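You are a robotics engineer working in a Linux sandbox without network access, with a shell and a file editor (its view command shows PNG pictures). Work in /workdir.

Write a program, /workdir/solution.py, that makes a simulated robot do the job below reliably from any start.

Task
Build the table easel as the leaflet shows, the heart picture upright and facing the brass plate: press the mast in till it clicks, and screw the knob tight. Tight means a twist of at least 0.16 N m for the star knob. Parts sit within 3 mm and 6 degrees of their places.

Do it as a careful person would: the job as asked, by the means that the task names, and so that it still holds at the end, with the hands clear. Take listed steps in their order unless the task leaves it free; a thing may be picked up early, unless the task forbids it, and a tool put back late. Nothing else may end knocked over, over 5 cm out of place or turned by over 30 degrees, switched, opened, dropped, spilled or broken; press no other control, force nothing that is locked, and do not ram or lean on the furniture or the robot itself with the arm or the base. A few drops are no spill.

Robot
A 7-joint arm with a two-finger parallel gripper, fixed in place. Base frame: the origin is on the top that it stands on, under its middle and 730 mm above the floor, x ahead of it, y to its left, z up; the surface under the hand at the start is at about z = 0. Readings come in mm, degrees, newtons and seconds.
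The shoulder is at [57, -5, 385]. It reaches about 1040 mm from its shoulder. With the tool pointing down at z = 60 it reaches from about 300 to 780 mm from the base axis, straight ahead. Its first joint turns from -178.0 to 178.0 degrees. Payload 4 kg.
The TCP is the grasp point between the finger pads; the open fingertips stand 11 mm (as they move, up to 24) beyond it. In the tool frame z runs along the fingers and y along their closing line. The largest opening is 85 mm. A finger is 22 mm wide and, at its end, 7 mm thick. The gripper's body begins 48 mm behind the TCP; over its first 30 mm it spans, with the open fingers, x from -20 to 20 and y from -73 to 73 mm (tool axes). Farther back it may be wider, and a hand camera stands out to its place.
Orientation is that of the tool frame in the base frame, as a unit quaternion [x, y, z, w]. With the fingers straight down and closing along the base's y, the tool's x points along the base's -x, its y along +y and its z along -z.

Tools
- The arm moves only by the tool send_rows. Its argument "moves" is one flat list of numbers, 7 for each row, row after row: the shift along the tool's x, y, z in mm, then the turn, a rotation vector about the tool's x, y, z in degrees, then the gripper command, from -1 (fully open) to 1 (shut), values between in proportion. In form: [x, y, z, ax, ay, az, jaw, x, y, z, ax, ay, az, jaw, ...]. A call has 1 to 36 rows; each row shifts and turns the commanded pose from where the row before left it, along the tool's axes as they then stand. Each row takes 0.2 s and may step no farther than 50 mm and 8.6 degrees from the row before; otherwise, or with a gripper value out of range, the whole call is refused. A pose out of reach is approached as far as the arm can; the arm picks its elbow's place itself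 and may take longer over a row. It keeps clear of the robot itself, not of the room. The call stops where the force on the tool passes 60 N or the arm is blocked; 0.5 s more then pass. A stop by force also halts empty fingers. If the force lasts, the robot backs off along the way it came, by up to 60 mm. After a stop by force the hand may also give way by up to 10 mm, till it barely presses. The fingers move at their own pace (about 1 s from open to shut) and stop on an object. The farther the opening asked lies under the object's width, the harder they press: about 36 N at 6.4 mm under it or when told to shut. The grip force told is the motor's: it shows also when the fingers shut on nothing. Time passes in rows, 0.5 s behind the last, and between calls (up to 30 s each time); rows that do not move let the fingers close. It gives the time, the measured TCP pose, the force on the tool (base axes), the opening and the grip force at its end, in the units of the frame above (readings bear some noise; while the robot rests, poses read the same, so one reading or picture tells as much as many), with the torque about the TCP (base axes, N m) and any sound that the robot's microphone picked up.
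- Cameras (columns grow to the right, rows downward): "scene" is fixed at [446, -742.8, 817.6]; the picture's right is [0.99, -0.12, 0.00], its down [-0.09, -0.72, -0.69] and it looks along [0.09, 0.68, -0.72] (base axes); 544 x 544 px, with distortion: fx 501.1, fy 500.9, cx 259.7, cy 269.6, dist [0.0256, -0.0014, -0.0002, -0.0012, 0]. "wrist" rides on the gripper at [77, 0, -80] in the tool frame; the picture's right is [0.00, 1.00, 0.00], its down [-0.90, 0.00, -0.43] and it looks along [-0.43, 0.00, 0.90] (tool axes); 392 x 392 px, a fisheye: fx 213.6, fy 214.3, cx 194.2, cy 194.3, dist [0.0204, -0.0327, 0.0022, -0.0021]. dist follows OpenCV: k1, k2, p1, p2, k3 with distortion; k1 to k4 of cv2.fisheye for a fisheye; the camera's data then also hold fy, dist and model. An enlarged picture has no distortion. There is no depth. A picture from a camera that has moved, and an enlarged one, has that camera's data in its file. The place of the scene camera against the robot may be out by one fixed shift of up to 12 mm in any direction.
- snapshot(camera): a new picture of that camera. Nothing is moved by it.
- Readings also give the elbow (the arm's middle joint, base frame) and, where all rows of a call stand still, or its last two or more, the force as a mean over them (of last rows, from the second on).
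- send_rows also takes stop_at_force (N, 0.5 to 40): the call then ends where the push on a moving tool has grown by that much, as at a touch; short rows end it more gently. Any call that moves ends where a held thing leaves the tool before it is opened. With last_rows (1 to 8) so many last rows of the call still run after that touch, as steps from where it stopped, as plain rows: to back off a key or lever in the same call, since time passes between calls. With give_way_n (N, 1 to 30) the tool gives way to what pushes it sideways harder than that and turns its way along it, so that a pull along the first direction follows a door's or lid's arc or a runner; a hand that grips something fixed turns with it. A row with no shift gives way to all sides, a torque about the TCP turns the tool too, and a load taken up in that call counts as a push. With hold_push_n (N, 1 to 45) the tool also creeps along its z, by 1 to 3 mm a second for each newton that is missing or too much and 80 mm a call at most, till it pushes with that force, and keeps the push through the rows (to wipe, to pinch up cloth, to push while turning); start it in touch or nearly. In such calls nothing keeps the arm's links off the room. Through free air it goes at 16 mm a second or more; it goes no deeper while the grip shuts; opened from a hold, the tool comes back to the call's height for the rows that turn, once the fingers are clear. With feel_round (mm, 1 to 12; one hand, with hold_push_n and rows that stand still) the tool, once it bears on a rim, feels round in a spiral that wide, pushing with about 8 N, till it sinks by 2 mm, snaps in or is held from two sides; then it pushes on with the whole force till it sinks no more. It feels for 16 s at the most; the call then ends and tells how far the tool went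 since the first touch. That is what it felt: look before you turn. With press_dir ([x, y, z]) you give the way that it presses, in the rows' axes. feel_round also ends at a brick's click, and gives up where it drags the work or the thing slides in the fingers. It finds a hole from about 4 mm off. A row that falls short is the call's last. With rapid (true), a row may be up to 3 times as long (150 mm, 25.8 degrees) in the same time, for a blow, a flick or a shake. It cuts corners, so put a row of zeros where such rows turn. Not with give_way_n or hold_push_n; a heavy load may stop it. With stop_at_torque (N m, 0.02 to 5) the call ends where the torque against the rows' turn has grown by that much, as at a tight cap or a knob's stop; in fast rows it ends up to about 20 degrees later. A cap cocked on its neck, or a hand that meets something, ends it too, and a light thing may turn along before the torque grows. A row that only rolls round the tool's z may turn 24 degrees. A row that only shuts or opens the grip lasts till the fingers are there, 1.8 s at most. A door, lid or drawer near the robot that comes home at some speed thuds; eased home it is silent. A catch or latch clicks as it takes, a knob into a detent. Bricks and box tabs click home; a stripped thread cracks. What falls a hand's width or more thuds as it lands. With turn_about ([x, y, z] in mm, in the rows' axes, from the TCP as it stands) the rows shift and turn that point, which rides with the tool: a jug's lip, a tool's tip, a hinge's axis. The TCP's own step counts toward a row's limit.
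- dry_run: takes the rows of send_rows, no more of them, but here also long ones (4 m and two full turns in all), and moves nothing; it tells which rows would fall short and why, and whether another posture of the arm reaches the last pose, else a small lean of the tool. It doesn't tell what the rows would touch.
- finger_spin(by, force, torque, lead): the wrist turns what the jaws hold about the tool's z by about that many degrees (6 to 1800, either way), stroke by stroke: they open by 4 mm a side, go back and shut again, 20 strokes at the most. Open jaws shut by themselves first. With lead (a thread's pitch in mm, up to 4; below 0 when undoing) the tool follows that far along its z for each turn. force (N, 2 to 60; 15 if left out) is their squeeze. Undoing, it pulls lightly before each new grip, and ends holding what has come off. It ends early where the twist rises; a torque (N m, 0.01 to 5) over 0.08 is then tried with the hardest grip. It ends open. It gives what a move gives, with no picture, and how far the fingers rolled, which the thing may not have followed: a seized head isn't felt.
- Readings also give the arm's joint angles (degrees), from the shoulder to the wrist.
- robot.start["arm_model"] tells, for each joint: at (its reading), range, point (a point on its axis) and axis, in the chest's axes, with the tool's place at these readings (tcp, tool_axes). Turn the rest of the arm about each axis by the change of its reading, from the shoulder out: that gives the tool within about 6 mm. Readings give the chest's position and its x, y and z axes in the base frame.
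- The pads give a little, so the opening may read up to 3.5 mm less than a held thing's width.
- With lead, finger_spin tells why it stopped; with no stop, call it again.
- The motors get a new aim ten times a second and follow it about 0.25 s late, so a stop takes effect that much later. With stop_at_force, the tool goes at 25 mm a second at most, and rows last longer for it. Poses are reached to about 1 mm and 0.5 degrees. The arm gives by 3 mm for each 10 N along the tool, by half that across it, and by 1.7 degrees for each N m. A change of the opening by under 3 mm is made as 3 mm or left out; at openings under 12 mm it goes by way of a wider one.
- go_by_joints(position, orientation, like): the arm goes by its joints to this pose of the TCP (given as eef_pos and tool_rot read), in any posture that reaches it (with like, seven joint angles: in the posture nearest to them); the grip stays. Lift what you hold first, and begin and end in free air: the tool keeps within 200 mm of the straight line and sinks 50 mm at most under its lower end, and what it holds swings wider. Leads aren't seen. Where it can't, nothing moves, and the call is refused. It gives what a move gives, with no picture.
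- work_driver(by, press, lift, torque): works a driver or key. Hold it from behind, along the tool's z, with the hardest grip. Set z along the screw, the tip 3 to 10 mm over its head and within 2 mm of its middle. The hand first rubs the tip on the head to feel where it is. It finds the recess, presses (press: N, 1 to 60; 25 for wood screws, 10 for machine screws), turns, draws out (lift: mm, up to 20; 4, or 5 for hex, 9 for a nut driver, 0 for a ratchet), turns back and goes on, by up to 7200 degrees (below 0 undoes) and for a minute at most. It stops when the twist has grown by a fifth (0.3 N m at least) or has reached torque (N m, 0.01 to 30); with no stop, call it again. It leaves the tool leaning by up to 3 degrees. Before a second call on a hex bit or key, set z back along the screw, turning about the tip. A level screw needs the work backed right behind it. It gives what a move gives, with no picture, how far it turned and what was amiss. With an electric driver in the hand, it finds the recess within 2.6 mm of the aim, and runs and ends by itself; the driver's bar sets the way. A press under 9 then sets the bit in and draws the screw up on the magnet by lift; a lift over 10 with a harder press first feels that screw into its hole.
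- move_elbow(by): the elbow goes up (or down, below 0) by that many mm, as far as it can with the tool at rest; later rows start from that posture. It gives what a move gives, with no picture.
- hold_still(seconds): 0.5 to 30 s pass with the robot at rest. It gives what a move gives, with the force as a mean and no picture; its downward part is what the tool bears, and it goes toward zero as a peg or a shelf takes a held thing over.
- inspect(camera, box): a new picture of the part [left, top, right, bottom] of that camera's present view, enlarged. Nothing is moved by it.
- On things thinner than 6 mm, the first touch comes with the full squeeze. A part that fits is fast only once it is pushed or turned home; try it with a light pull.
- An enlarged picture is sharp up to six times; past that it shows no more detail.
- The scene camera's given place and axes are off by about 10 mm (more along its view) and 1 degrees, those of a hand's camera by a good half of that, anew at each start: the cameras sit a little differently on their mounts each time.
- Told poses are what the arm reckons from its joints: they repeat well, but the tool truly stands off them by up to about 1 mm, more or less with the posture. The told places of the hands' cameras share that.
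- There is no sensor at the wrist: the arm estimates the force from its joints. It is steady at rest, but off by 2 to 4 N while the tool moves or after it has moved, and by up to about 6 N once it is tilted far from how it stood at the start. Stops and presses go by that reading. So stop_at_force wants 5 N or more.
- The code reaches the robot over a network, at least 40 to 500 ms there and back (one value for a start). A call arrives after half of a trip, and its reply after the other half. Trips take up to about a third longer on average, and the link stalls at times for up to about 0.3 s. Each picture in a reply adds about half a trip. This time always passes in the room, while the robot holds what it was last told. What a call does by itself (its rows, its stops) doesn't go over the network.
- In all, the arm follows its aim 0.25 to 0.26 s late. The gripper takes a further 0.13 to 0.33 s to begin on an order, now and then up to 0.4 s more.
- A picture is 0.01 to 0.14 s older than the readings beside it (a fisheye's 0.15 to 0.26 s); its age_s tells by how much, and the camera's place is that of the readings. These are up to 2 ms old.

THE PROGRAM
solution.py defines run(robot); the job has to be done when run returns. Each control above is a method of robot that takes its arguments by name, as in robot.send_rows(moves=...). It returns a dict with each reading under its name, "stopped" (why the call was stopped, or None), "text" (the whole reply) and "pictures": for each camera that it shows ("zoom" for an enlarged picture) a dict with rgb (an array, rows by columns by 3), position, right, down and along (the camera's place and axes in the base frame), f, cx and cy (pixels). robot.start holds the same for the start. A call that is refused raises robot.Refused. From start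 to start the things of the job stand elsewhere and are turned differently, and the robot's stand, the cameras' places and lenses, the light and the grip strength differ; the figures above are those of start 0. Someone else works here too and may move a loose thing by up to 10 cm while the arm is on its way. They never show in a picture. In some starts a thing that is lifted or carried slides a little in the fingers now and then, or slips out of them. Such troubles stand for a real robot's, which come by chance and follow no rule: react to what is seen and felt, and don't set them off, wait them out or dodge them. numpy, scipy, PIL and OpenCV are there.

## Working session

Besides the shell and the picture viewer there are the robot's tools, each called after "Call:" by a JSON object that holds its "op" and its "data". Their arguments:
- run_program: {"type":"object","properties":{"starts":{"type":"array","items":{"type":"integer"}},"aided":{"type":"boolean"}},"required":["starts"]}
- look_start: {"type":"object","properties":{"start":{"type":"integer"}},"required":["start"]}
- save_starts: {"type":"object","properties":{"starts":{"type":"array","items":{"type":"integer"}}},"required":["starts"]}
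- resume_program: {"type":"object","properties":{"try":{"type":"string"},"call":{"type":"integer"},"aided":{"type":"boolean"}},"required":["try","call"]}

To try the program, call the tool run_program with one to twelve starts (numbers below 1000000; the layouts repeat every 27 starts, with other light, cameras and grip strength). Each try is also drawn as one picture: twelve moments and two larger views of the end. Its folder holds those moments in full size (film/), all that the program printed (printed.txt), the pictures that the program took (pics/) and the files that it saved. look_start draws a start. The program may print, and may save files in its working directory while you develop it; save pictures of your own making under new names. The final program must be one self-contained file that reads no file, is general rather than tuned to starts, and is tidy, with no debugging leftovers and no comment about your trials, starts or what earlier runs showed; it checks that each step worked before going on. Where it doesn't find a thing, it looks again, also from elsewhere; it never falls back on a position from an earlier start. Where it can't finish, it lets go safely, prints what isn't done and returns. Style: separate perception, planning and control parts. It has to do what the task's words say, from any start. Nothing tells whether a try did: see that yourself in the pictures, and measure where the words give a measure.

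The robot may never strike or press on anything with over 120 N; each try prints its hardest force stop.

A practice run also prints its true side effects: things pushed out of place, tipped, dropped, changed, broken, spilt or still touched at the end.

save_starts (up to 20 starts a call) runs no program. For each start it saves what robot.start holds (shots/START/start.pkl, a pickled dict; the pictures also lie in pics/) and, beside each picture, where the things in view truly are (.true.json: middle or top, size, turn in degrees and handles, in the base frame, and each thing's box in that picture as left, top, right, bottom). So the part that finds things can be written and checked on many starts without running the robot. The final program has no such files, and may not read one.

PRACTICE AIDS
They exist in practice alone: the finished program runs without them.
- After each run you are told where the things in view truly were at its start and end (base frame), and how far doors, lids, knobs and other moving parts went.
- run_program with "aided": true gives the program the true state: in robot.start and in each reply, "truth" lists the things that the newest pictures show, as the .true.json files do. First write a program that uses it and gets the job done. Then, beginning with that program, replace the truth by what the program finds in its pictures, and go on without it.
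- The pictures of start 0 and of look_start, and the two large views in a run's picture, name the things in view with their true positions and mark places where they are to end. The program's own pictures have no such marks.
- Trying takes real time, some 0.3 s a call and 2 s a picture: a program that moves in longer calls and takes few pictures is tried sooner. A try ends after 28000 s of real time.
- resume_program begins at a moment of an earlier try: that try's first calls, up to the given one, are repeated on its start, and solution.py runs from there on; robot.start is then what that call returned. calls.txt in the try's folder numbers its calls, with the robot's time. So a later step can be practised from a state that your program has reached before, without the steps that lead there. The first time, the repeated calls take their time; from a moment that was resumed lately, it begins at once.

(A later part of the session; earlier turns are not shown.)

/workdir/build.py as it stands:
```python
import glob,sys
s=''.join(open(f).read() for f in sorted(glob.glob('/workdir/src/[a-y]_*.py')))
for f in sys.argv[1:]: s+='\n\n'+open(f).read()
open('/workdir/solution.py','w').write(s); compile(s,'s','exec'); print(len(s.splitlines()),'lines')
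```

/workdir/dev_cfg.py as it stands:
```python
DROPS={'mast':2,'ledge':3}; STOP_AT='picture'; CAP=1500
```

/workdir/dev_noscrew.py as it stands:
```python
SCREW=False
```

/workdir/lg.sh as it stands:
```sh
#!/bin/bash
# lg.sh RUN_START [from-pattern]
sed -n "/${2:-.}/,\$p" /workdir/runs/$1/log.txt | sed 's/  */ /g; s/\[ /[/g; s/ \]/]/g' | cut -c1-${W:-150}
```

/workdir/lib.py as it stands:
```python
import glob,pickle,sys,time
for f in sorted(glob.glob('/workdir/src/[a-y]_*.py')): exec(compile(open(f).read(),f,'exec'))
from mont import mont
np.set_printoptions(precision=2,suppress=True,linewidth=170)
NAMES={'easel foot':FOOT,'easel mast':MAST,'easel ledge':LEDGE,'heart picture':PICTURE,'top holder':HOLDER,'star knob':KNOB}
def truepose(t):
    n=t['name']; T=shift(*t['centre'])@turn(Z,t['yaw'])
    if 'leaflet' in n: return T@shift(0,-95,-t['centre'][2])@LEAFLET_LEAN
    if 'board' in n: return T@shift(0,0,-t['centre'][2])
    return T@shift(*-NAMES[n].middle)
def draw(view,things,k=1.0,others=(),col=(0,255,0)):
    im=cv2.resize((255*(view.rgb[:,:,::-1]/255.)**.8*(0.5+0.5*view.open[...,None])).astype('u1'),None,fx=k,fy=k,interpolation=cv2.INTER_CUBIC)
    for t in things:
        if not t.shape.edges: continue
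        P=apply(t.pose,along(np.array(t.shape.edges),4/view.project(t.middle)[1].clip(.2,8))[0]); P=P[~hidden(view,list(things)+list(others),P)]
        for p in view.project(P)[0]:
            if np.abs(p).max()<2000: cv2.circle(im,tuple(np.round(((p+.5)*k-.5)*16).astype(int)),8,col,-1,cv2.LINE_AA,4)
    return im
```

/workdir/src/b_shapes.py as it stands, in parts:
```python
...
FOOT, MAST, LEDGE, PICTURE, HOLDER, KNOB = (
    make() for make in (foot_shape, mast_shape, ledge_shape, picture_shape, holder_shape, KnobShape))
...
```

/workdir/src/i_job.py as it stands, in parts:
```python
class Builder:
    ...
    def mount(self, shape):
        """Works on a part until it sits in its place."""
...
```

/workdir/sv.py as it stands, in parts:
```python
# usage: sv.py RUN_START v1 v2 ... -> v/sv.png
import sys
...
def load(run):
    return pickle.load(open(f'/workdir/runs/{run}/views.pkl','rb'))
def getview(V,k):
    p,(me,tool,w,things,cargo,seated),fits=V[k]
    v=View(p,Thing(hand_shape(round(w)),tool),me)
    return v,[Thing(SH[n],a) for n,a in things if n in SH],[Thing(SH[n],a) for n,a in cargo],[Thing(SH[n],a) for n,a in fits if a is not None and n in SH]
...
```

```bash
cd /workdir && W=170 ./lg.sh 031_start35
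```

```text
 0 GRASP none
 287 swing [726. 164. 180.] [14. 65. 1. 39. -2. 76. -113.] dq 2.0 
 288 search picture n=1 v0 0.50 [714.7 148.7 13.7] err [1.7 -1.3 -1.3] yaw -0.2 tilt 86.1/86 1s
 288 GRASP none
 288 MOVE drag [714.7 148.7 13.7] [656.1 161.6 6.1] turn 5 lean 3 w63
 302 swing [714. 149. 89.] [13. 66. -1. 54. 2. 58. 59.] dq 1.0 
 307 line 58 6.0 off [0.4 0.4 11.2] 0.3 F [-2.6 -1.4 0.1] STOP 
 311 wiped off [4. -0.4 0.] [0.2 -0.4 6.8] 
 313 line 50 off [-3.9 0.6 -6.8] 1.0 F [-0.7 0.7 -0.5] 
 318 swing [639. 166. 179.] [16. 52. 0. 68. -1. 60. -15.] dq 1.0 
 319 search picture n=1 v1 0.44 [664.2 159.7 12.1] err [2.2 -1.3 -0.9] yaw -0.1 tilt 87.3/87 2s
 319 GRASP none
 319 MOVE tip [664.2 159.7 12.1] [650.1 107.4 56.5] turn 87 lean 0 w24
 327 swing [684. 237. 84.] [21. 68. -0. 50. 0. 62. 54.] dq 0.0 
 331 line 50 8.0 off [0.6 -0.3 -0.3] 0.2 F [0.6 -1.3 -0.7] 
 332 line 16 off [0.2 2.8 -0.2] 0.3 F [0. 3. -1.2] 
 338 helix off [1.3 -0.4 0.] F [0.4 -0.3 0.8] 
 345 swing [665. 98. 229.] [8. 50. -3. 63. 2. 68. 150.] dq 3.0 
 346 search picture n=1 v2 0.55 [648.5 109.7 56.6] err [1.5 -0.3 -2.4] yaw -0.0 tilt 0.0/0 2s
 361 swing [669. 22. 295.] [-11. 53. 0. 49. -26. 88. -66.] dq 0.0 
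 363 search picture n=1 v3 0.40 [648.8 109.6 56.6] err [1.8 -0.4 -2.4] yaw -0.1 tilt 0.1/0 1s
 363 face [0. 0. 1.] [0.3 1. -0.] err [1.8 -0.4 -2.4] yaw -0.1 tilt 0.1/0 [627.0, 43.0, 26.0] [803.0, 277.0, 15.0]
 363 GRASP picture [39. 0. 83.5] lean 0 w16 +32
 368 swing [687. 100. 233.] [9. 53. -1. 55. 1. 72. -24.] dq 1.0 
 372 search picture n=1 v4 0.56 [648.6 109.1 56.7] err [1.6 -0.9 -2.3] yaw -0.2 tilt 0.0/0 1s
 381 grip 16.0 43.5 [-0.3, 0.2, -2.3] 
 384 in hand v5 [1.4 0.1 -3.2 -0. -0.2 0.] 0.41 err [2.6 -2.3 1.] yaw 0.1 tilt 0.3/0
 384 DEST [628.2 44.3 62.] True
 384 low 39 z 130 q [-17. 52. -43. 83. 38. 61. 130.] 4s
 399 arrived dq [1. -1. 1. -0. -1. -0. 0.]
 400 in hand v6 [0.8 -0.3 5.5 0. 4.8 -0.] 0.39 err [0.1 -0.3 -0.1] yaw 0.4 tilt 5.0/5
 400 easel v7 0.29 err [-0.1 -1.1 -1.3] yaw -0.3 tilt 0.0/0 mast [0.1 0.2 0. 0. -0. 0.1] ledge [-0.1 0.2 0. -0. 0. -0.3]
 400 DEST [627.6 43.7 62.7] True
 406 line 3 8.0 off [0.1 -0.4 -0.4] 0.4 F [-1.2 -0.3 -0.7] 
 414 helix off [0.1 -1. 1.2] F [-1.2 1.1 -1.4] 
 415 in hand v8 [-1.8 -0.1 -0.2 -0. -0.9 -0.] 0.40 err [1.5 -1.4 -0.3] yaw 0.5 tilt 1.0/0
 417 line 9 6.0 off [1.2 -0.5 8.3] 1.1 F [-2. 0.2 -0.1] STOP 
 425 swing [608. 133. 310.] [27. 44. -1. 65. 27. 81. 66.] dq 1.0 
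 426 search picture n=1 v9 0.41 [629.1 43.3 120.] err [1.1 -1.7 -3.] yaw 156.6 tilt 90.5/0 1s
 426 face [-0. 0. 1.] [-0.3 -1. 0.] err [1.1 -1.7 -3.] yaw -0.2 tilt 0.5/0 [627.0, 43.0, 26.0] [803.0, 277.0, 15.0]
 426 easel v10 0.22 err [0.2 -0.5 -1.6] yaw -0.4 tilt 0.1/0 mast [0. 0. 0. -0. 0. -0.] ledge [-0.1 -0.1 -0. 0. 0.1 -0.2]
 426 sits v11 True [-2.4 1.2 -1. 0.1 0.5 0.3] 0.44 err [1.2 -1.9 -3.1] yaw -0.1 tilt 0.6/0
```

View /workdir/runs/031_start35/film.png

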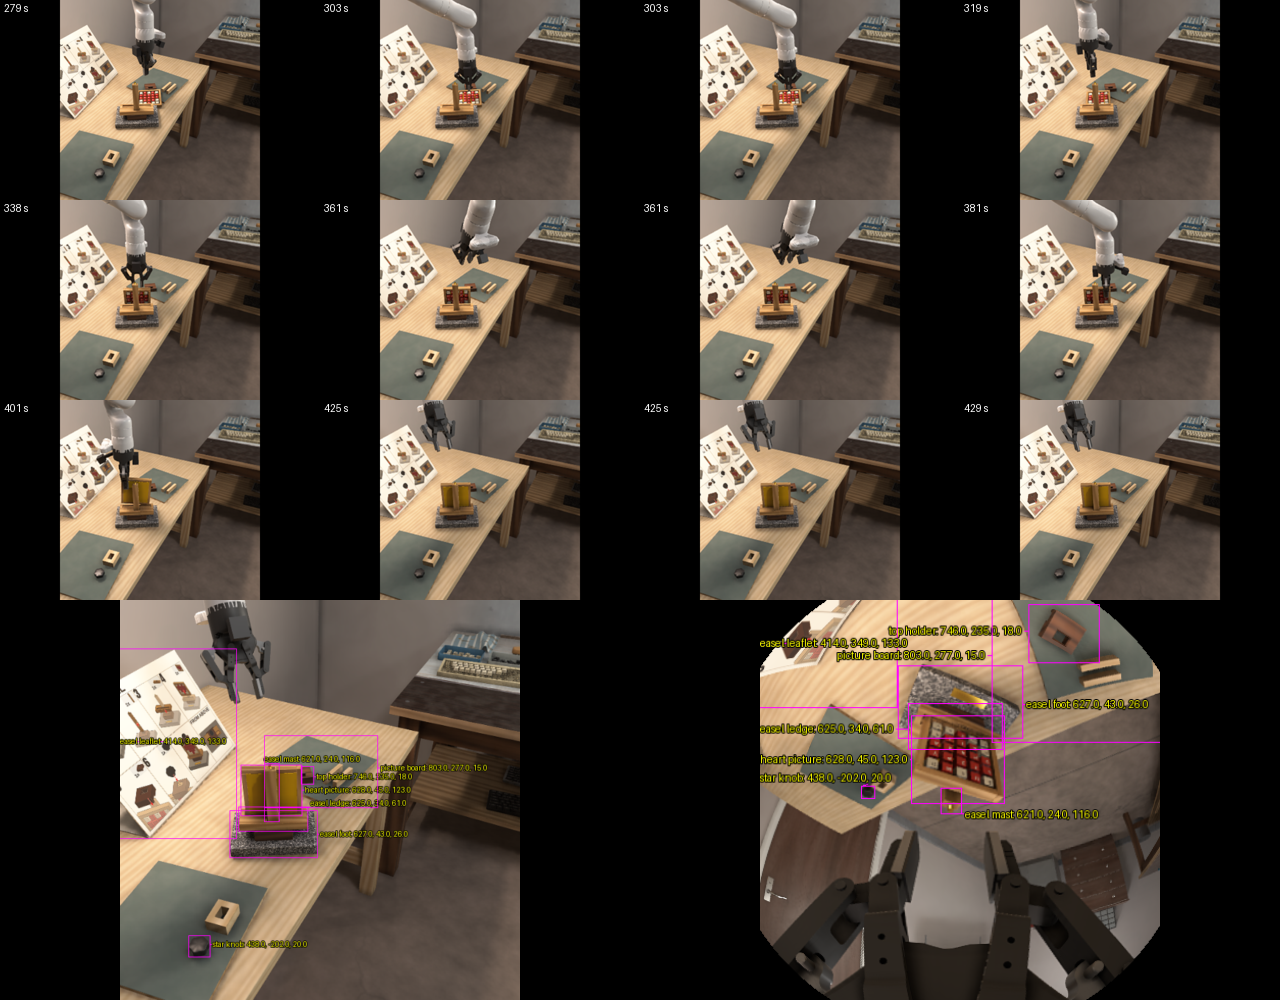

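```bash
cd /workdir && cat > dev_exp.py <<'E'
FROM=('026_start55',43); CAP=1000
def EXP(b):
    b.mount(LEDGE)
E
python3 build.py dev_resume.py dev_exp.py dev_log.py
```

```text
2346 lines
```

Call:
{"op": "resume_program", "data": {"try": "026_start55", "call": 138, "aided": true}}

```text
start 55: the program ran to its end; ended at 617 s after 62 calls; force stops 0; side effects: none; picture: runs/032_start55/film.png
truly, at the start (base frame, mm): easel foot middle [545.0, 129.0, 26.0], turned 71.0 degrees; easel ledge middle [403.0, -26.0, 18.0], turned -165.0 degrees; heart picture middle [804.0, 205.0, 68.0], turned 43.0 degrees; top holder middle [666.0, 300.0, 18.0], turned 66.0 degrees; easel mast middle [437.0, -130.0, 95.0], turned 57.0 degrees; star knob middle [383.0, -231.0, 20.0], turned -169.0 degrees; mast board middle [358.0, -114.0, 17.0], turned 57.0 degrees
truly, at the end (base frame, mm): easel foot middle [545.0, 129.0, 26.0], turned 71.0 degrees; easel ledge middle [536.0, 132.0, 61.0], turned 71.0 degrees; heart picture middle [804.0, 205.0, 68.0], turned 43.0 degrees; top holder middle [666.0, 300.0, 18.0], turned 66.0 degrees; easel mast middle [526.0, 135.0, 116.0], turned 71.0 degrees; star knob middle [383.0, -231.0, 20.0], turned -169.0 degrees; easel leaflet middle [351.0, 283.0, 133.0], turned 36.0 degrees; picture board middle [764.0, 277.0, 15.0], turned 43.0 degrees; mast board middle [358.0, -114.0, 17.0], turned 57.0 degrees
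```

```bash
cd /workdir && W=150 ./lg.sh 032_start55 | grep -v swing
```

```text
 0 GRASP none
 408 search ledge n=1 v0 0.55 [390.7 155.2 9.6] err [-0.3 -0.8 0.6] yaw 0.0 tilt 180.0/180 1s
 408 way [565. 180. -199. -313.] 
 408 GRASP none
 408 GRASP ledge [0. 0. 4.] lean 22 w52.8 +14
 408 MOVE drag [390.7 155.2 9.6] [415.7 105.2 9.7] turn 40 lean 0 w70
 455 line 58 6.0 off [0.9 -0.5 7.9] 0.4 F [-1.1 0.6 1.3] STOP 
 460 wiped off [-0.7 0.1 -1.1] [-4.1 -0.7 10.6] 
 461 line 50 off [0.4 -0.2 -32.5] 0.2 F [-1.4 0.8 -1.5] stopped in row 3: the held thing left the tool; the commanded pose is now the measured one 
 468 search ledge n=1 v1 0.61 [412.7 122.6 9.5] err [-0.3 0.6 0.5] yaw -0.0 tilt 180.0/180 2s
 468 way [657. 276. -124. -226.] 
 468 search ledge n=1 v2 0.61 [412.6 122.6 9.5] err [-0.4 0.6 0.5] yaw -0.0 tilt 180.0/180 1s
 468 way [663. 280. -112. -208.] 
 468 GRASP ledge [0. 0. 4.] lean 23 w52.8 +24
 494 search ledge n=1 v3 0.60 [413.6 122.1 9.8] err [0.6 0.1 0.8] yaw 0.1 tilt 180.0/180 1s
 494 way [556. 113. -216. -360.] 
 504 grip 52.9 37.1 [-1.8, -1.5, 2.4] 
 507 in hand v4 [0. 0.1 -0.1 -0. 0.1 0.] 0.43 err [0.3 -0.2 0.7] yaw 0.2 tilt 179.6/180
 507 DEST [600. -34. 70.7] False
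 507 low 43 z 160 q [-48. 89. -45. 55. -10. 80. -57.] 4s
 529 arrived dq [1. -2. 5. 0. -6. 0. 3.]
 530 in hand v5 [0.1 -0. -0.1 -0. -0.3 0.] 0.37 err [0.2 -0.4 1.1] yaw -117.5 tilt 89.8/90
 530 DEST [600. -34. 70.7] False
 542 line 22 5.0 off [-0.6 0.5 14.] 0.5 F [-0.7 1.7 1.9] STOP 
 545 GRASP ledge [58. 0. 14.] lean 52 w52.8 +32
 560 search ledge n=1 v6 0.52 [600. -23.1 70.8] err [-0. 0.9 0.8] yaw 2.9 tilt 89.9/90 1s
 560 way [574. 74. 334. 257.] 
 570 grip 52.9 37.1 [-1.8, -1.4, 2.1] 
 573 in hand v7 [-0.2 0.2 0.3 -0. 0.1 0.] 0.46 err [0. 1. 0.7] yaw -114.1 tilt 89.9/90
 573 DEST [537.7 130.5 53.3] True
 573 low 43 z 170 q [23. 66. -37. 44. 49. 112. 23.] 4s
 588 arrived dq [0. 0. 0. -0. -0. -0. -0.]
 589 in hand v8 [0.1 -0. -0.1 0. 0.1 0.] 0.41 err [-0.5 -0.1 1.1] yaw -0.5 tilt 1.2/2
 589 easel v9 0.42 err [0.3 0.1 0.5] yaw 0.0 tilt 0.0/0 mast [-0. 0. 0.1 0. -0. -0.1]
 589 DEST [536.4 132.1 52.6] True
 595 line 13 8.0 off [0.2 -0.1 0.1] 0.3 F [-0.2 -0.4 -0.7] 
 603 helix off [0.4 0.1 0.9] F [-0.9 -1.1 -0.4] 
 604 in hand v10 [0. 0. 0. 0. 0. 0.] 0.40 err [-0.2 0.1 1.5] yaw -0.0 tilt 0.2/0
 612 line 143 6.0 off [-0.3 0. 8.8] 0.2 F [-1.3 0.8 2.] STOP 
 616 easel v11 0.31 err [0.2 0.2 0.7] yaw -0.1 tilt 0.0/0 mast [0. 0. 0.1 0. 0. -0.]
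 616 sits v12 True [-0.1 0. 0.2 -0.1 0. 0.2] 0.52 err [0.1 0.2 0.8] yaw 0.1 tilt 0.1/0
```

```bash
cd /workdir && cp -r src src_032 && echo "DROPS={'picture':1,'top holder':2,'star knob':2}; CAP=1800" > dev_cfg.py && python3 build.py dev_noscrew.py dev_cfg.py dev_drop.py dev_log.py
```

```text
2356 lines
```

Call:
{"op": "run_program", "data": {"starts": [57,58,59,60,61,62], "aided": true}}

```text
start 57: the program ran to its end; ended at 1034 s after 417 calls; force stops 0; side effects: none; picture: runs/033_start57/film.png
truly, at the start (base frame, mm): easel foot middle [457.0, 408.0, 26.0], turned 3.0 degrees; easel ledge middle [680.0, 267.0, 18.0], turned 14.0 degrees; heart picture middle [204.0, 399.0, 68.0], turned -178.0 degrees; top holder middle [178.0, 324.0, 18.0], turned 134.0 degrees; easel mast middle [723.0, 421.0, 95.0], turned -171.0 degrees; star knob middle [683.0, 358.0, 20.0], turned -3.0 degrees; picture board middle [187.0, 318.0, 15.0], turned -178.0 degrees
truly, at the end (base frame, mm): easel foot middle [457.0, 408.0, 26.0], turned 3.0 degrees; easel ledge middle [456.0, 417.0, 61.0], turned 3.0 degrees; heart picture middle [456.0, 405.0, 123.0], turned 3.0 degrees; top holder middle [456.0, 417.0, 184.0], turned 3.0 degrees; easel mast middle [456.0, 428.0, 116.0], turned -177.0 degrees; star knob middle [408.0, 544.0, 16.0], turned -5.0 degrees; mast board middle [764.0, 351.0, 17.0], turned -171.0 degrees; easel leaflet middle [503.0, 51.0, 133.0], turned -175.0 degrees
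317s The top holder: it slipped out of the fingers.
360s The top holder: it slipped out of the fingers.
476s The star knob: it slipped out of the fingers.
634s The star knob: it slipped out of the fingers.
669s The star knob: the fingers didn't shut on it.
694s The star knob: there is no way to take it.
751s The star knob: it didn't come away as it should.
764s The star knob: there is no way to take it.
830s The star knob: the fingers didn't shut on it.
882s The star knob: the fingers didn't shut on it.
898s The star knob: the fingers didn't shut on it.
1029s The star knob: there is no way to take it.
1029s Giving up: the star knob could not be fitted. Not done: star knob.

start 58: the program ran to its end; ended at 1806 s after 710 calls; force stops 0; side effects: none; picture: runs/033_start58/film.png
truly, at the start (base frame, mm): easel foot middle [499.0, -12.0, 26.0], turned -161.0 degrees; easel ledge middle [190.0, -245.0, 18.0], turned -109.0 degrees; heart picture middle [717.0, 112.0, 68.0], turned 35.0 degrees; top holder middle [711.0, 202.0, 18.0], turned 9.0 degrees; easel mast middle [329.0, -226.0, 95.0], turned 61.0 degrees; star knob middle [193.0, -96.0, 20.0], turned 15.0 degrees; easel leaflet middle [324.0, 287.0, 133.0], turned 28.0 degrees
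truly, at the end (base frame, mm): easel foot middle [499.0, -12.0, 26.0], turned -161.0 degrees; easel ledge middle [502.0, -21.0, 61.0], turned -162.0 degrees; heart picture middle [499.0, -10.0, 123.0], turned -162.0 degrees; top holder middle [501.0, -21.0, 184.0], turned -162.0 degrees; easel mast middle [505.0, -31.0, 116.0], turned 18.0 degrees; star knob middle [466.0, -204.0, 11.0], turned -133.0 degrees; mast board middle [249.0, -216.0, 17.0], turned 61.0 degrees
155s The mast: it slipped out of the fingers.
328s The mast: it didn't go home.
360s The mast: it didn't go home.
406s The mast: it didn't go home.
518s The ledge: the fingers didn't shut on it.
621s The picture: it slipped out of the fingers.
735s The top holder: it slipped out of the fingers.
775s The top holder: it slipped out of the fingers.
909s The star knob: it slipped out of the fingers.
1022s The star knob: it keeps showing elsewhere.
1188s The star knob: it slipped out of the fingers.
1337s The star knob: it keeps showing elsewhere.
1476s The star knob: it keeps showing elsewhere.
1640s The star knob: it keeps showing elsewhere.
CAP

start 59: the program ran to its end; ended at 1758 s after 631 calls; force stops 0; side effects: easel knob on the floor; picture: runs/033_start59/film.png
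truly, at the start (base frame, mm): easel foot middle [586.0, 78.0, 26.0], turned 162.0 degrees; easel ledge middle [373.0, -251.0, 17.0], turned -36.0 degrees; heart picture middle [863.0, 217.0, 68.0], turned 35.0 degrees; top holder middle [687.0, 299.0, 18.0], turned 11.0 degrees; easel mast middle [492.0, -140.0, 95.0], turned 53.0 degrees; star knob middle [544.0, -142.0, 20.0], turned -168.0 degrees; easel leaflet middle [392.0, 254.0, 133.0], turned 39.0 degrees
truly, at the end (base frame, mm): easel foot middle [586.0, 78.0, 26.0], turned 162.0 degrees; easel ledge middle [584.0, 68.0, 61.0], turned 161.0 degrees; heart picture middle [588.0, 79.0, 123.0], turned 161.0 degrees; top holder middle [584.0, 68.0, 184.0], turned 161.0 degrees; easel mast middle [580.0, 59.0, 116.0], turned -18.0 degrees; star knob middle [1062.0, -106.0, -714.0], turned 31.0 degrees; mast board middle [414.0, -119.0, 17.0], turned 53.0 degrees; picture board middle [833.0, 294.0, 15.0], turned 35.0 degrees
260s The picture: send_rows was refused: row 1 steps farther than a row can; nothing moved.
268s The picture: it slipped out of the fingers.
396s The top holder: it slipped out of the fingers.
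444s The top holder: it slipped out of the fingers.
646s The star knob: it slipped out of the fingers.
792s The star knob: it keeps showing elsewhere.
932s The star knob: it keeps showing elsewhere.
1062s The star knob: it keeps showing elsewhere.
1185s The star knob: it keeps showing elsewhere.
1311s The star knob: it keeps showing elsewhere.
1408s The star knob: it slipped out of the fingers.
1487s The star knob: the fingers didn't shut on it.
1609s The star knob: the fingers didn't shut on it.
1757s The star knob: the fingers didn't shut on it.
1757s Giving up: the star knob could not be fitted. Not done: star knob.

start 60: the program ran to its end; ended at 1081 s after 426 calls; force stops 0; side effects: easel knob on the floor; picture: runs/033_start60/film.png
truly, at the start (base frame, mm): easel foot middle [560.0, 8.0, 26.0], turned -97.0 degrees; easel ledge middle [275.0, -209.0, 18.0], turned 17.0 degrees; heart picture middle [797.0, 187.0, 68.0], turned 56.0 degrees; top holder middle [711.0, 208.0, 18.0], turned 28.0 degrees; easel mast middle [413.0, -187.0, 95.0], turned 75.0 degrees; star knob middle [324.0, -322.0, 20.0], turned 77.0 degrees; mast board middle [333.0, -197.0, 17.0], turned 75.0 degrees; easel leaflet middle [312.0, 271.0, 133.0], turned 60.0 degrees; picture board middle [742.0, 248.0, 15.0], turned 56.0 degrees
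truly, at the end (base frame, mm): easel foot middle [560.0, 8.0, 26.0], turned -97.0 degrees; easel ledge middle [570.0, 7.0, 61.0], turned -97.0 degrees; heart picture middle [559.0, 9.0, 123.0], turned -97.0 degrees; top holder middle [570.0, 7.0, 184.0], turned -97.0 degrees; easel mast middle [580.0, 5.0, 116.0], turned 83.0 degrees; picture board middle [742.0, 248.0, 15.0], turned 56.0 degrees
263s The picture: it slipped out of the fingers.
393s The top holder: it slipped out of the fingers.
437s The top holder: it slipped out of the fingers.
500s The top holder: it slipped out of the fingers.
634s The star knob: it slipped out of the fingers.
765s The star knob: the fingers didn't shut on it.
850s The star knob: the fingers didn't shut on it.
876s The star knob: the fingers didn't shut on it.
910s The star knob: the fingers didn't shut on it.
915s The star knob: there is no way to take it.
972s The star knob: the fingers didn't shut on it.
1045s The star knob: there is no way to take it.
1056s The star knob: there is no way to take it.
1070s The star knob: there is no place to look from.
1070s Giving up: the star knob could not be fitted. Not done: star knob.

start 61: the program ran to its end; ended at 1018 s after 327 calls; force stops 0; side effects: none; picture: runs/033_start61/film.png
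truly, at the start (base frame, mm): easel foot middle [501.0, 33.0, 26.0], turned 138.0 degrees; easel ledge middle [283.0, -62.0, 18.0], turned 42.0 degrees; heart picture middle [782.0, 136.0, 68.0], turned 40.0 degrees; top holder middle [661.0, 287.0, 18.0], turned -137.0 degrees; easel mast middle [376.0, -210.0, 95.0], turned 38.0 degrees; star knob middle [461.0, -213.0, 11.0], turned 7.0 degrees; mast board middle [306.0, -169.0, 17.0], turned 38.0 degrees
truly, at the end (base frame, mm): easel foot middle [501.0, 33.0, 26.0], turned 138.0 degrees; easel ledge middle [494.0, 26.0, 61.0], turned 138.0 degrees; heart picture middle [502.0, 35.0, 123.0], turned 138.0 degrees; top holder middle [495.0, 26.0, 184.0], turned 138.0 degrees; easel mast middle [488.0, 18.0, 116.0], turned -42.0 degrees; star knob middle [461.0, -213.0, 11.0], turned 7.0 degrees; easel leaflet middle [311.0, 234.0, 133.0], turned 38.0 degrees; mast board middle [306.0, -169.0, 17.0], turned 38.0 degrees; picture board middle [746.0, 211.0, 15.0], turned 40.0 degrees
254s The picture: it slipped out of the fingers.
413s The picture: it didn't go home.
449s The picture: it doesn't show in its place.
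531s The top holder: it slipped out of the fingers.
722s The top holder: it is nowhere to be seen.
842s The top holder: it is nowhere to be seen.
1003s The top holder: it is nowhere to be seen.
1003s Giving up: the top holder could not be fitted. Not done: top holder, star knob.

start 62: the program ran to its end; ended at 1406 s after 539 calls; force stops 0; side effects: none; picture: runs/033_start62/film.png
truly, at the start (base frame, mm): easel foot middle [627.0, 44.0, 26.0], turned 165.0 degrees; easel ledge middle [416.0, -53.0, 18.0], turned 166.0 degrees; heart picture middle [836.0, 202.0, 68.0], turned 37.0 degrees; top holder middle [748.0, 235.0, 18.0], turned 173.0 degrees; easel mast middle [484.0, -153.0, 95.0], turned 54.0 degrees; star knob middle [438.0, -201.0, 20.0], turned 27.0 degrees; mast board middle [406.0, -133.0, 17.0], turned 54.0 degrees
truly, at the end (base frame, mm): easel foot middle [626.0, 44.0, 26.0], turned 165.0 degrees; easel ledge middle [624.0, 35.0, 61.0], turned 166.0 degrees; heart picture middle [626.0, 46.0, 123.0], turned 165.0 degrees; top holder middle [624.0, 34.0, 184.0], turned 165.0 degrees; easel mast middle [621.0, 24.0, 116.0], turned -15.0 degrees; star knob middle [461.0, 45.0, 16.0], turned 166.0 degrees; picture board middle [803.0, 278.0, 15.0], turned 37.0 degrees; mast board middle [406.0, -133.0, 17.0], turned 54.0 degrees
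330s The picture: it slipped out of the fingers.
552s The top holder: it slipped out of the fingers.
598s The top holder: it slipped out of the fingers.
774s The top holder: it slipped out of the fingers.
949s The star knob: it slipped out of the fingers.
977s The star knob: there is no way to take it.
1066s The star knob: the fingers didn't shut on it.
1090s The star knob: there is no way to take it.
1126s The star knob: there is no way to take it.
1193s The star knob: the fingers didn't shut on it.
1256s The star knob: the fingers didn't shut on it.
1319s The star knob: there is no way to take it.
1348s The star knob: there is no way to take it.
1405s The star knob: the fingers didn't shut on it.
1405s Giving up: the star knob could not be fitted. Not done: star knob.
```

```bash
cd /workdir; W=140 ./lg.sh 033_start57 "DROP star" | grep -v -E "swing|arrived|  low " | head -70; sed -n '175,260p' src/b_shapes.py
```

```text
 472 DROP star knob 0.23 [645. 384.9 118.9]
 473 grip 42.1 0.1 [0.1, 1.1, 1.2] thud
 475 grip 0.0 33.9 [0.1, 1.1, 1.2] 
 476 PRINT The star knob: it slipped out of the fingers.
 480 search star knob n=1 v52 0.58 [539.3 503.9 10.3] err [2.3 -1.1 -0.7] yaw 1.2 tilt 0.0/180 1s
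 492 search star knob n=1 v53 0.62 [537.1 505.5 10.4] err [0.1 0.5 -0.6] yaw -0.1 tilt 180.0/180 1s
 492 GRASP none
 509 search star knob n=1 v54 0.52 [536.5 504.1 10.7] err [-0.5 -0.9 -0.3] yaw -0.0 tilt 180.0/180 1s
 509 GRASP star knob [0. 0. 6.5] lean 7 w32 +9
 518 search star knob n=1 v55 0.48 [536.7 504.9 10.2] err [-0.3 -0.1 -0.8] yaw -0.1 tilt 180.0/180 1s
 518 GRASP star knob [0. 0. 9.] lean 7 w32 +9
 534 search star knob n=1 v56 0.60 [538.1 504.8 10.9] err [1.1 -0.2 -0.1] yaw -1.0 tilt 180.0/180 1s
 534 GRASP none
 534 GRASP none
 534 GRASP none
 534 GRASP none
 534 GRASP star knob [-0. -0. 9.] lean 7 w32 +32
 534 MOVE drag [538.1 504.8 10.9] [488.1 504.8 10.3] turn 0 lean 0 w12
 551 line 57 6.0 off [-0. -1.4 7.7] 0.6 F [-0.4 0.5 2.] STOP 
 554 wiped off [3.6 1.1 -0.2] [3.2 -0.6 9.3] 
 556 line 50 off [-3.9 -1.5 -6.8] 0.4 F [-1.2 1.1 0.7] 
 565 search star knob n=1 v57 0.54 [492.4 509.1 9.8] err [-0.6 1.1 -1.2] yaw -1.5 tilt 170.1/180 1s
 565 GRASP star knob [-0. -0. 9.] lean 5 w32 +24
 578 search star knob n=1 v58 0.53 [493.2 508.7 10.5] err [0.2 0.7 -0.5] yaw -0.9 tilt 180.0/180 1s
 578 GRASP star knob [0. 0. 9.] lean 8 w32 +9
 590 search star knob n=1 v59 0.59 [492.3 508.7 10.8] err [-0.7 0.7 -0.2] yaw -0.1 tilt 180.0/180 1s
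 590 GRASP star knob [0. 0. 6.5] lean 38 w32 +9
 606 search star knob n=1 v60 0.51 [491.9 509.5 10.7] err [-1.1 1.5 -0.3] yaw -2.2 tilt 180.0/180 1s
 615 grip 32.0 41.9 [-1.4, 3.1, 2.9] 
 618 in hand v61 [-0.6 0.2 0.6 -0. -0.4 0.5] 0.44 err [0.1 0.4 -0.4] yaw -2.6 tilt 179.4/180
 618 DEST [434.1 244.8 14.8] False
 618 low none 1s
 629 DROP star knob 0.22 [382.7 527.5 250.]
 631 grip 42.4 0.2 [0.2, 2.1, 2.0] thud
 632 grip 0.0 33.8 [0.2, 2.1, 2.0] 
 634 PRINT The star knob: it slipped out of the fingers.
 638 search star knob n=1 v62 0.55 [394.1 564.4 14.8] err [-4.9 21.4 -1.2] yaw 4.2 tilt 90.0/90 1s
 646 search star knob n=1 v63 0.34 [401.6 571. 9.] err [2.6 28. -7.] yaw 6.8 tilt 100.0/90 1s
 646 search star knob n=1L v63 0.20 [400.7 538.4 12.8] err [1.7 -4.6 -3.2] yaw 7.6 tilt 79.2/90 1s
 646 GRASP star knob [0. 0. 11.5] lean 3 w32 +32
 654 search star knob n=1 v64 0.55 [408. 592.5 14.] err [9. 49.5 -2.] yaw -1.6 tilt 112.3/90 1s
 654 search star knob n=1 v65 0.30 [407.8 591.4 11.3] err [8.8 48.4 -4.7] yaw -1.6 tilt 112.3/90 1s
 654 GRASP star knob [-0. -0. 9.] lean 0 w32 +32
 666 grip 0.0 33.2 [-0.2, -0.2, 2.0] 
 669 PRINT The star knob: the fingers didn't shut on it.
 669 GRASP star knob [0. -0. 9.] lean 14 w32 +32
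 675 search star knob n=1 v66 0.13 [414.9 579.5 14.8] err [15.9 36.5 -1.2] yaw -2.4 tilt 90.0/90 1s
 683 search star knob n=1 v67 0.51 [396.6 564.2 14.8] err [-2.4 21.2 -1.2] yaw 3.4 tilt 90.0/90 1s
 694 search star knob n=1 v68 0.27 [401.6 539.7 4.4] err [2.6 -3.3 -11.6] yaw -6.7 tilt 19.5/90 1s
 694 search star knob n=1L v68 0.30 [401.9 538.7 1.] err [2.9 -4.3 -15.] yaw -2.3 tilt 28.3/90 1s
 694 search star knob n=1 v69 0.29 [401.9 538.4 0.1] err [2.9 -4.6 -15.9] yaw -3.0 tilt 28.5/90 1s
 694 search star knob n=1L v69 0.28 [401.7 538.2 -0.3] err [2.7 -4.8 -16.3] yaw -4.0 tilt 25.5/90 1s
 694 GRASP none
 694 MOVE none
 694 PRINT The star knob: there is no way to take it.
 694 GRASP none
 728 search star knob n=1 v70 0.22 [400.2 548.2 10.5] err [1.2 5.2 -5.5] yaw -0.2 tilt 0.0/90 1s
 728 GRASP star knob [0. 0. 14.] lean 0 w32 +32
 734 search star knob n=1 v71 0.27 [398.6 547.8 10.2] err [-0.4 4.8 -5.8] yaw -1.9 tilt 0.0/90 1s
 742 grip 28.9 41.6 [0.5, 2.2, 3.1] 
 745 in hand v72 [0. -0. 0. 0. 0. 0.] 0.05 err [-1.9 2. -5.4] yaw -3.9 tilt 0.0/89
 751 PRINT The star knob: it didn't come away as it should.
 751 GRASP star knob [0. 0. 14.] lean 0 w32 +32
 755 search star knob n=1 v73 0.23 [407.9 547.8 7.1] err [-0.1 3.8 -8.9] yaw 19.9 tilt 24.2/90 1s
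 755 GRASP star knob [0. 0. 16.5] lean 10 w32 +32
 764 search star knob n=1 v74 0.30 [410.3 547.8 -1.5] err [2.3 3.8 -17.5] yaw 20.8 tilt 48.1/90 1s
 764 GRASP none
 764 MOVE none
 764 PRINT The star knob: there is no way to take it.
 764 GRASP none

def ledge_shape():
    body = (-70, 70, -26.4, 26.4, 0, 18)
    wood = carve(body, (-12.4, 12.4, 2.1, 18.9, 0, 18), (-60, 60, -21, -2.2, 12, 18))
    edges = (wires(body) + mouth(-11.4, 11.4, 3.1, 17.9, 18, 1.5) + mouth(-11.4, 11.4, 3.1, 17.9, 0, -1.5)
             + mouth(-59.2, 59.2, -20.1, -3.1, 18, 1.5) + outline(-59.2, 59.2, -20.1, -3.1, 12))
    return Shape("ledge", wood, edges, [("beech", box) for box in wood])


def picture_shape():
    """Seen edge-on, only its corners and the joints of its frame tell where it is, so these count thrice."""
    body = (-58.5, 58.5, -8, 8, 0, 117)
    corners = [(-58.5, 0), (58.5, 0), (58.5, 117), (-58.5, 117)]
    joints = [(-58.5, 9), (49.5, 0), (58.5, 108), (-49.5, 117)]
    edges = [np.array([(x, -8, z), (x, 8, z)]) for x, z in corners + joints] * 3
    for y in (-8, 8):
        edges += loop([(x, y, z) for x, z in corners])
        edges += loop([(-49.5, y, 9), (49.5, y, 9), (49.5, y, 108), (-49.5, y, 108)])
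    paint = [("beech", box) for box in carve(body, (-49.5, 49.5, -8, 8, 9, 108))] + [("yellow", (-49, 49, 7, 8, 9, 108))]
    for row, keys in enumerate((".#.#.", "#####", "#####", ".###.", "..#..")):
        for column, key in enumerate(keys):
            x, z = 19.8 * (column - 2), 58.5 + 19.8 * (2 - row)
            paint.append(("red" if key == "#" else "white", (x - 1, x + 1, -8, -7, z - 1, z + 1)))
    return Shape("picture", [body], edges, paint)


def holder_shape():
    wood = carve((-28, 28, -26.5, 26.5, 0, 18), (-12.6, 12.6, 1.9, 19.1, 0, 18), (-28, 28, -21, -2.2, 0, 6))
    side = [(-26.5, 18), (-26.5, 0), (-22.1, 0), (-20.1, 2), (-20.1, 6), (-3.1, 6), (-3.1, 2), (-1.1, 0),
            (26.5, 0), (26.5, 18)]
    edges = loop([(-28, *p) for p in side]) + loop([(28, *p) for p in side])
    edges += [np.array([(-28, *p), (28, *p)]) for p in side]
    edges += mouth(-11.4, 11.4, 3.1, 17.9, 18, 2) + mouth(-11.4, 11.4, 3.1, 17.9, 0, -2)
    return Shape("top holder", wood, edges, [("walnut", box) for box in wood])


class KnobShape(Shape):
    """The knob's upper rim is rounded and glossy, so it shows as an edge on the far side only."""

    RIM = 20

    def __init__(self):
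        star = [(-x, x, -y, y, 8, 21) for x, y in ((13.5, 8), (9, 11), (3, 15))]
        edges = ring(15.3, 8, 24, 1.1) + ring(15.1, self.RIM, 24, 1.1) + ring(8.7, 0, 12)
        super().__init__("star knob", star + [(-6.5, 6.5, -6.5, 6.5, 0, 9)], edges, [("black", box) for box in star], 6)

    def hides(self, eye, points):
        near_rim = (np.abs(points[:, 2] - self.RIM) < 0.01) & (np.sum(((eye - points) * points)[:, :2], 1) > 0)
        return super().hides(eye, points) | near_rim & (eye[2] > self.RIM)


def leaflet_shape():
    """The card lies in the frame's xy plane; steps below it enclose its prop."""
    card = (-210, 210, 0, 305, -2, 0)
    prop = [(-209, 209, 0.6 * (d + 42), 305 - 1.2 * d, -d - 42, -d) for d in (1, 42, 83, 124)]
    edges = outline(*card[:4], 0) + [np.array([(x, 8, 0), (x, 268, 0)]) for x in (-101, 0, 101)]
    edges += [np.array([(-202, y, 0), (202, y, 0)]) for y in (137, 268)]
    paper = [(0, 200, 272, 298), (-180, -150, 215, 260), (-85, -65, 185, 260), (105, 195, 95, 115), (-75, 90, 110, 128)]
    paint = [("white", (*patch, -0.2, 0)) for patch in paper] + [("print", (112, 190, 38, 86, -0.2, 0))]
    return Shape("leaflet", [card] + prop, edges, paint)


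@functools.lru_cache(None)
def hand_shape(opening):
    """The gripper with its cameras, in the tool's frame."""
    pad = opening / 2
    tip = fingertip(opening)
    finger = [(-11, 11, pad, pad + 7, tip - 38, tip), (-8.5, 8.5, pad + 6, pad + 14, tip - 40, tip - 4),
              (-15, 15, pad + 2, pad + 27, tip - 52, tip - 34), (-20, 20, 0.72 * pad + 1, pad + 32, -49, tip - 42)]
    body = [(-20, 20, -75, 75, -98, -48), (-32, 32, -42, 42, -107, -70), (-42, 42, -42, 42, -200, -106),
            (-57, -32, -18, 18, -125, -86), (62, 100, -15, 15, -121, -87), (34, 81, -48, 48, -173, -142)]
    return Shape("hand", finger + [(x0, x1, -y1, -y0, z0, z1) for x0, x1, y0, y1, z0, z1 in finger] + body)


CAMERA = np.array([77, 0, -80])


def fingertip(opening):
    """How far the fingers reach beyond the TCP; they swing on links 57 mm long."""
    return np.sqrt(57.15 ** 2 - (opening / 2 - 5.6) ** 2) - 33.15


# The ranges of log(red / green), of log(green / blue) and of log(brightness / brightness of the picture).
MATERIALS = {
    "beech": ((0.15, 0.45), (0.30, 0.80), (-1.2, 1.0)),
    "walnut": ((0.20, 0.60), (0.10, 0.40), (-2.0, -0.3)),
```

```bash
cd /workdir && export OMP_NUM_THREADS=1 && python3 - <<'E'
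from sv import *
V=load('033_start57'); ims=[]
for k in range(62,74):
    v,things,cargo,fits=getview(V,k); im=draw(v,fits[:1],400/v.size,cargo); t=V[k][1][5][1]['star knob']
    cv2.putText(im,f"{k} {t['centre']} {t['tilt']}",(5,20),0,.5,(0,0,255),2); ims.append(im)
cv2.imwrite('v/sv.png',np.vstack([np.hstack(ims[i:i+4]) for i in range(0,12,4)]))
E
for s in 58 59 60 62; do echo == $s; W=130 ./lg.sh 033_start$s "DROP star" | grep -E "search|DROP|PRINT" | grep -v 1L | head -16 | cut -d' ' -f2,6-; done
```

```text
== 58
904 0.36 [350.7 -88.1 144.4]
909 knob: it slipped out of the fingers.
913 n=1 v111 0.56 [382.1 -119.5 10.] err [0.1 -0.5 -1.] yaw -1.1 tilt 0.0/180 1s
918 n=1 v112 0.51 [381.9 -118.9 10.3] err [-0.1 0.1 -0.7] yaw -0.1 tilt 180.0/180 1s
928 n=1 v113 0.57 [382.5 -119.6 10.6] err [0.5 -0.6 -0.4] yaw 0.1 tilt 180.0/180 1s
934 n=1 v114 0.35 [382.8 -118.9 10.2] err [0.8 0.1 -0.8] yaw -0.1 tilt 180.0/180 1s
943 n=1 v115 0.56 [382.9 -119.1 9.9] err [0.9 -0.1 -1.1] yaw 0.5 tilt 169.3/180 1s
951 n=1 v116 0.39 [382.8 -118.6 10.] err [0.8 0.4 -1.] yaw -0.8 tilt 180.0/180 1s
964 n=1 v117 0.60 [382.2 -119. 10.7] err [0.2 -0. -0.3] yaw 0.1 tilt 180.0/180 1s
976 n=1 v118 0.44 [382.7 -117.9 10.5] err [0.7 1.1 -0.5] yaw -2.2 tilt 180.0/180 1s
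987 n=1 v119 0.63 [382.3 -118.9 10.6] err [0.3 0.1 -0.4] yaw -0.0 tilt 180.0/180 1s
999 n=1 v120 0.44 [382.8 -118.3 10.4] err [0.8 0.7 -0.6] yaw -0.9 tilt 180.0/180 1s
1010 n=1 v121 0.60 [382.1 -118.4 9.] err [0.1 0.6 -2.] yaw -0.0 tilt 176.2/180 1s
1022 n=1 v122 0.47 [382.4 -119.6 10.2] err [0.4 -0.6 -0.8] yaw -5.9 tilt 180.0/180 1s
1022 knob: it keeps showing elsewhere.
1034 n=1 v123 0.61 [381.9 -119.3 10.4] err [-0.1 -0.3 -0.6] yaw -0.2 tilt 180.0/180 1s
== 59
642 0.02 [552. -128.2 48.8]
646 knob: it slipped out of the fingers.
650 n=1 v66 0.49 [552. -203.6 9.2] err [-0. -0.6 -1.8] yaw 7.1 tilt 47.9/180 1s
656 n=1 v67 0.56 [552.5 -203.4 10.8] err [0.5 -0.4 -0.2] yaw 0.0 tilt 180.0/180 1s
665 n=1 v68 0.40 [552.3 -203.2 11.] err [0.3 -0.2 -0.] yaw -3.1 tilt 180.0/180 1s
675 n=1 v69 0.37 [552.6 -203.1 11.3] err [0.6 -0.1 0.3] yaw -1.9 tilt 180.0/180 1s
692 n=1 v70 0.38 [552.9 -202.9 11.1] err [0.9 0.1 0.1] yaw 1.1 tilt 180.0/180 1s
704 n=1 v71 0.43 [552.6 -203.5 10.9] err [0.6 -0.5 -0.1] yaw -6.7 tilt 180.0/180 1s
719 n=1 v72 0.55 [552.4 -203.1 13.3] err [0.4 -0.1 2.3] yaw -0.4 tilt 176.4/180 1s
738 n=1 v73 0.36 [553. -202.3 11.4] err [1. 0.7 0.4] yaw 0.3 tilt 180.0/180 1s
752 n=1 v74 0.37 [552.5 -203.1 11.3] err [0.5 -0.1 0.3] yaw -0.2 tilt 180.0/180 1s
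768 n=1 v75 0.39 [552.2 -203. 11.3] err [0.2 0. 0.3] yaw -2.2 tilt 180.0/180 1s
779 n=1 v76 0.37 [553.2 -202.3 11.3] err [1.2 0.7 0.3] yaw 0.1 tilt 180.0/180 1s
792 n=1 v77 0.37 [552.4 -203.1 11.4] err [0.4 -0.1 0.4] yaw -0.7 tilt 180.0/180 1s
792 knob: it keeps showing elsewhere.
808 n=1 v78 0.38 [552.8 -202.7 11.3] err [0.8 0.3 0.3] yaw -0.7 tilt 180.0/180 1s
== 60
630 0.3 [391. -223.3 119.7]
634 knob: it slipped out of the fingers.
638 n=1 v66 0.33 [324.4 -466.1 9.6] err [781.4 217.9 723.6] yaw -10.5 tilt 64.9/90 1s
650 n=1 v67 0.40 [526.6 -271.9 15.5] err [983.6 412.1 729.5] yaw -5.1 tilt 90.1/90 1s
661 n=1 v68 0.19 [563.3 -308.3 15.4] err [1020.3 375.7 729.4] yaw -29.5 tilt 84.0/90 1s
661 n=1 v69 0.29 [595.7 -327.4 12.1] err [1052.7 356.6 726.1] yaw -14.1 tilt 105.8/90 1s
661 n=1 v70 0.04 [578.6 -354. 15.5] err [1035.6 330. 729.5] yaw 8.5 tilt 90.0/90 1s
667 n=1 v71 0.39 [675.8 -166.5 16.8] err [1132.8 517.5 730.8] yaw -5.8 tilt 110.5/90 1s
681 n=1 v72 0.00 None 0s
692 n=2 v73 0.34 [698.7 -98.6 15.5] err [1155.7 585.4 729.5] yaw -5.6 tilt 90.0/90 3s
692 n=2L v73 0.22 [582.8 -257.2 15.5] err [1039.8 426.8 729.5] yaw 26.8 tilt 112.8/90 20s
719 n=1 v74 0.36 [697. -97.9 12.6] err [1154. 586.1 726.6] yaw -6.9 tilt 81.3/90 1s
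741 n=1 v75 0.40 [686.4 -103.4 10.8] err [1143.4 580.6 724.8] yaw -13.8 tilt 66.5/90 1s
746 n=1 v76 0.40 [683.9 -102.7 16.2] err [1140.9 581.3 730.2] yaw -13.9 tilt 66.5/90 1s
752 n=1 v77 0.40 [689.4 -103.9 14.6] err [1146.4 580.1 728.6] yaw -8.3 tilt 80.1/90 1s
765 knob: the fingers didn't shut on it.
== 62
944 0.55 [529.4 -66.5 167.8]
949 knob: it slipped out of the fingers.
953 n=1 v83 0.39 [561.3 -228.7 12.] err [100.3 -273.7 -4.] yaw -1.8 tilt 67.2/90 1s
964 n=1 v84 0.38 [555.7 -246.8 15.3] err [94.7 -291.8 -0.7] yaw -1.3 tilt 90.0/90 1s
964 n=1 v85 0.39 [545. -256.5 15.2] err [84. -301.5 -0.8] yaw -1.1 tilt 93.2/90 1s
977 n=1 v86 0.47 [549.8 -282.5 7.] err [88.8 -327.5 -9.] yaw -9.7 tilt 112.0/90 1s
977 n=1 v87 0.51 [546.2 -285.8 6.6] err [85.2 -330.8 -9.4] yaw -8.0 tilt 112.1/90 1s
977 knob: there is no way to take it.
995 n=1 v88 0.00 None 0s
1000 n=1 v89 0.40 [444.7 -355. 13.2] err [-16.3 -400. -2.8] yaw -3.5 tilt 92.3/90 1s
1014 n=1 v90 0.41 [444.3 -352.2 8.7] err [-16.7 -397.2 -7.3] yaw -3.3 tilt 82.3/90 1s
1014 n=1 v91 0.43 [457.8 -338.1 12.2] err [-3.2 -383.1 -3.8] yaw -2.6 tilt 82.2/90 1s
1024 n=1 v92 0.43 [458.1 -333.8 11.3] err [-2.9 -378.8 -4.7] yaw -11.7 tilt 68.1/90 1s
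1031 n=1 v93 0.42 [462.2 -334.7 9.2] err [1.2 -379.7 -6.8] yaw -4.3 tilt 82.9/90 1s
1052 n=1 v94 0.41 [461.9 -330.4 11.] err [0.9 -375.4 -5.] yaw 7.9 tilt 68.9/90 1s
1066 knob: the fingers didn't shut on it.
```

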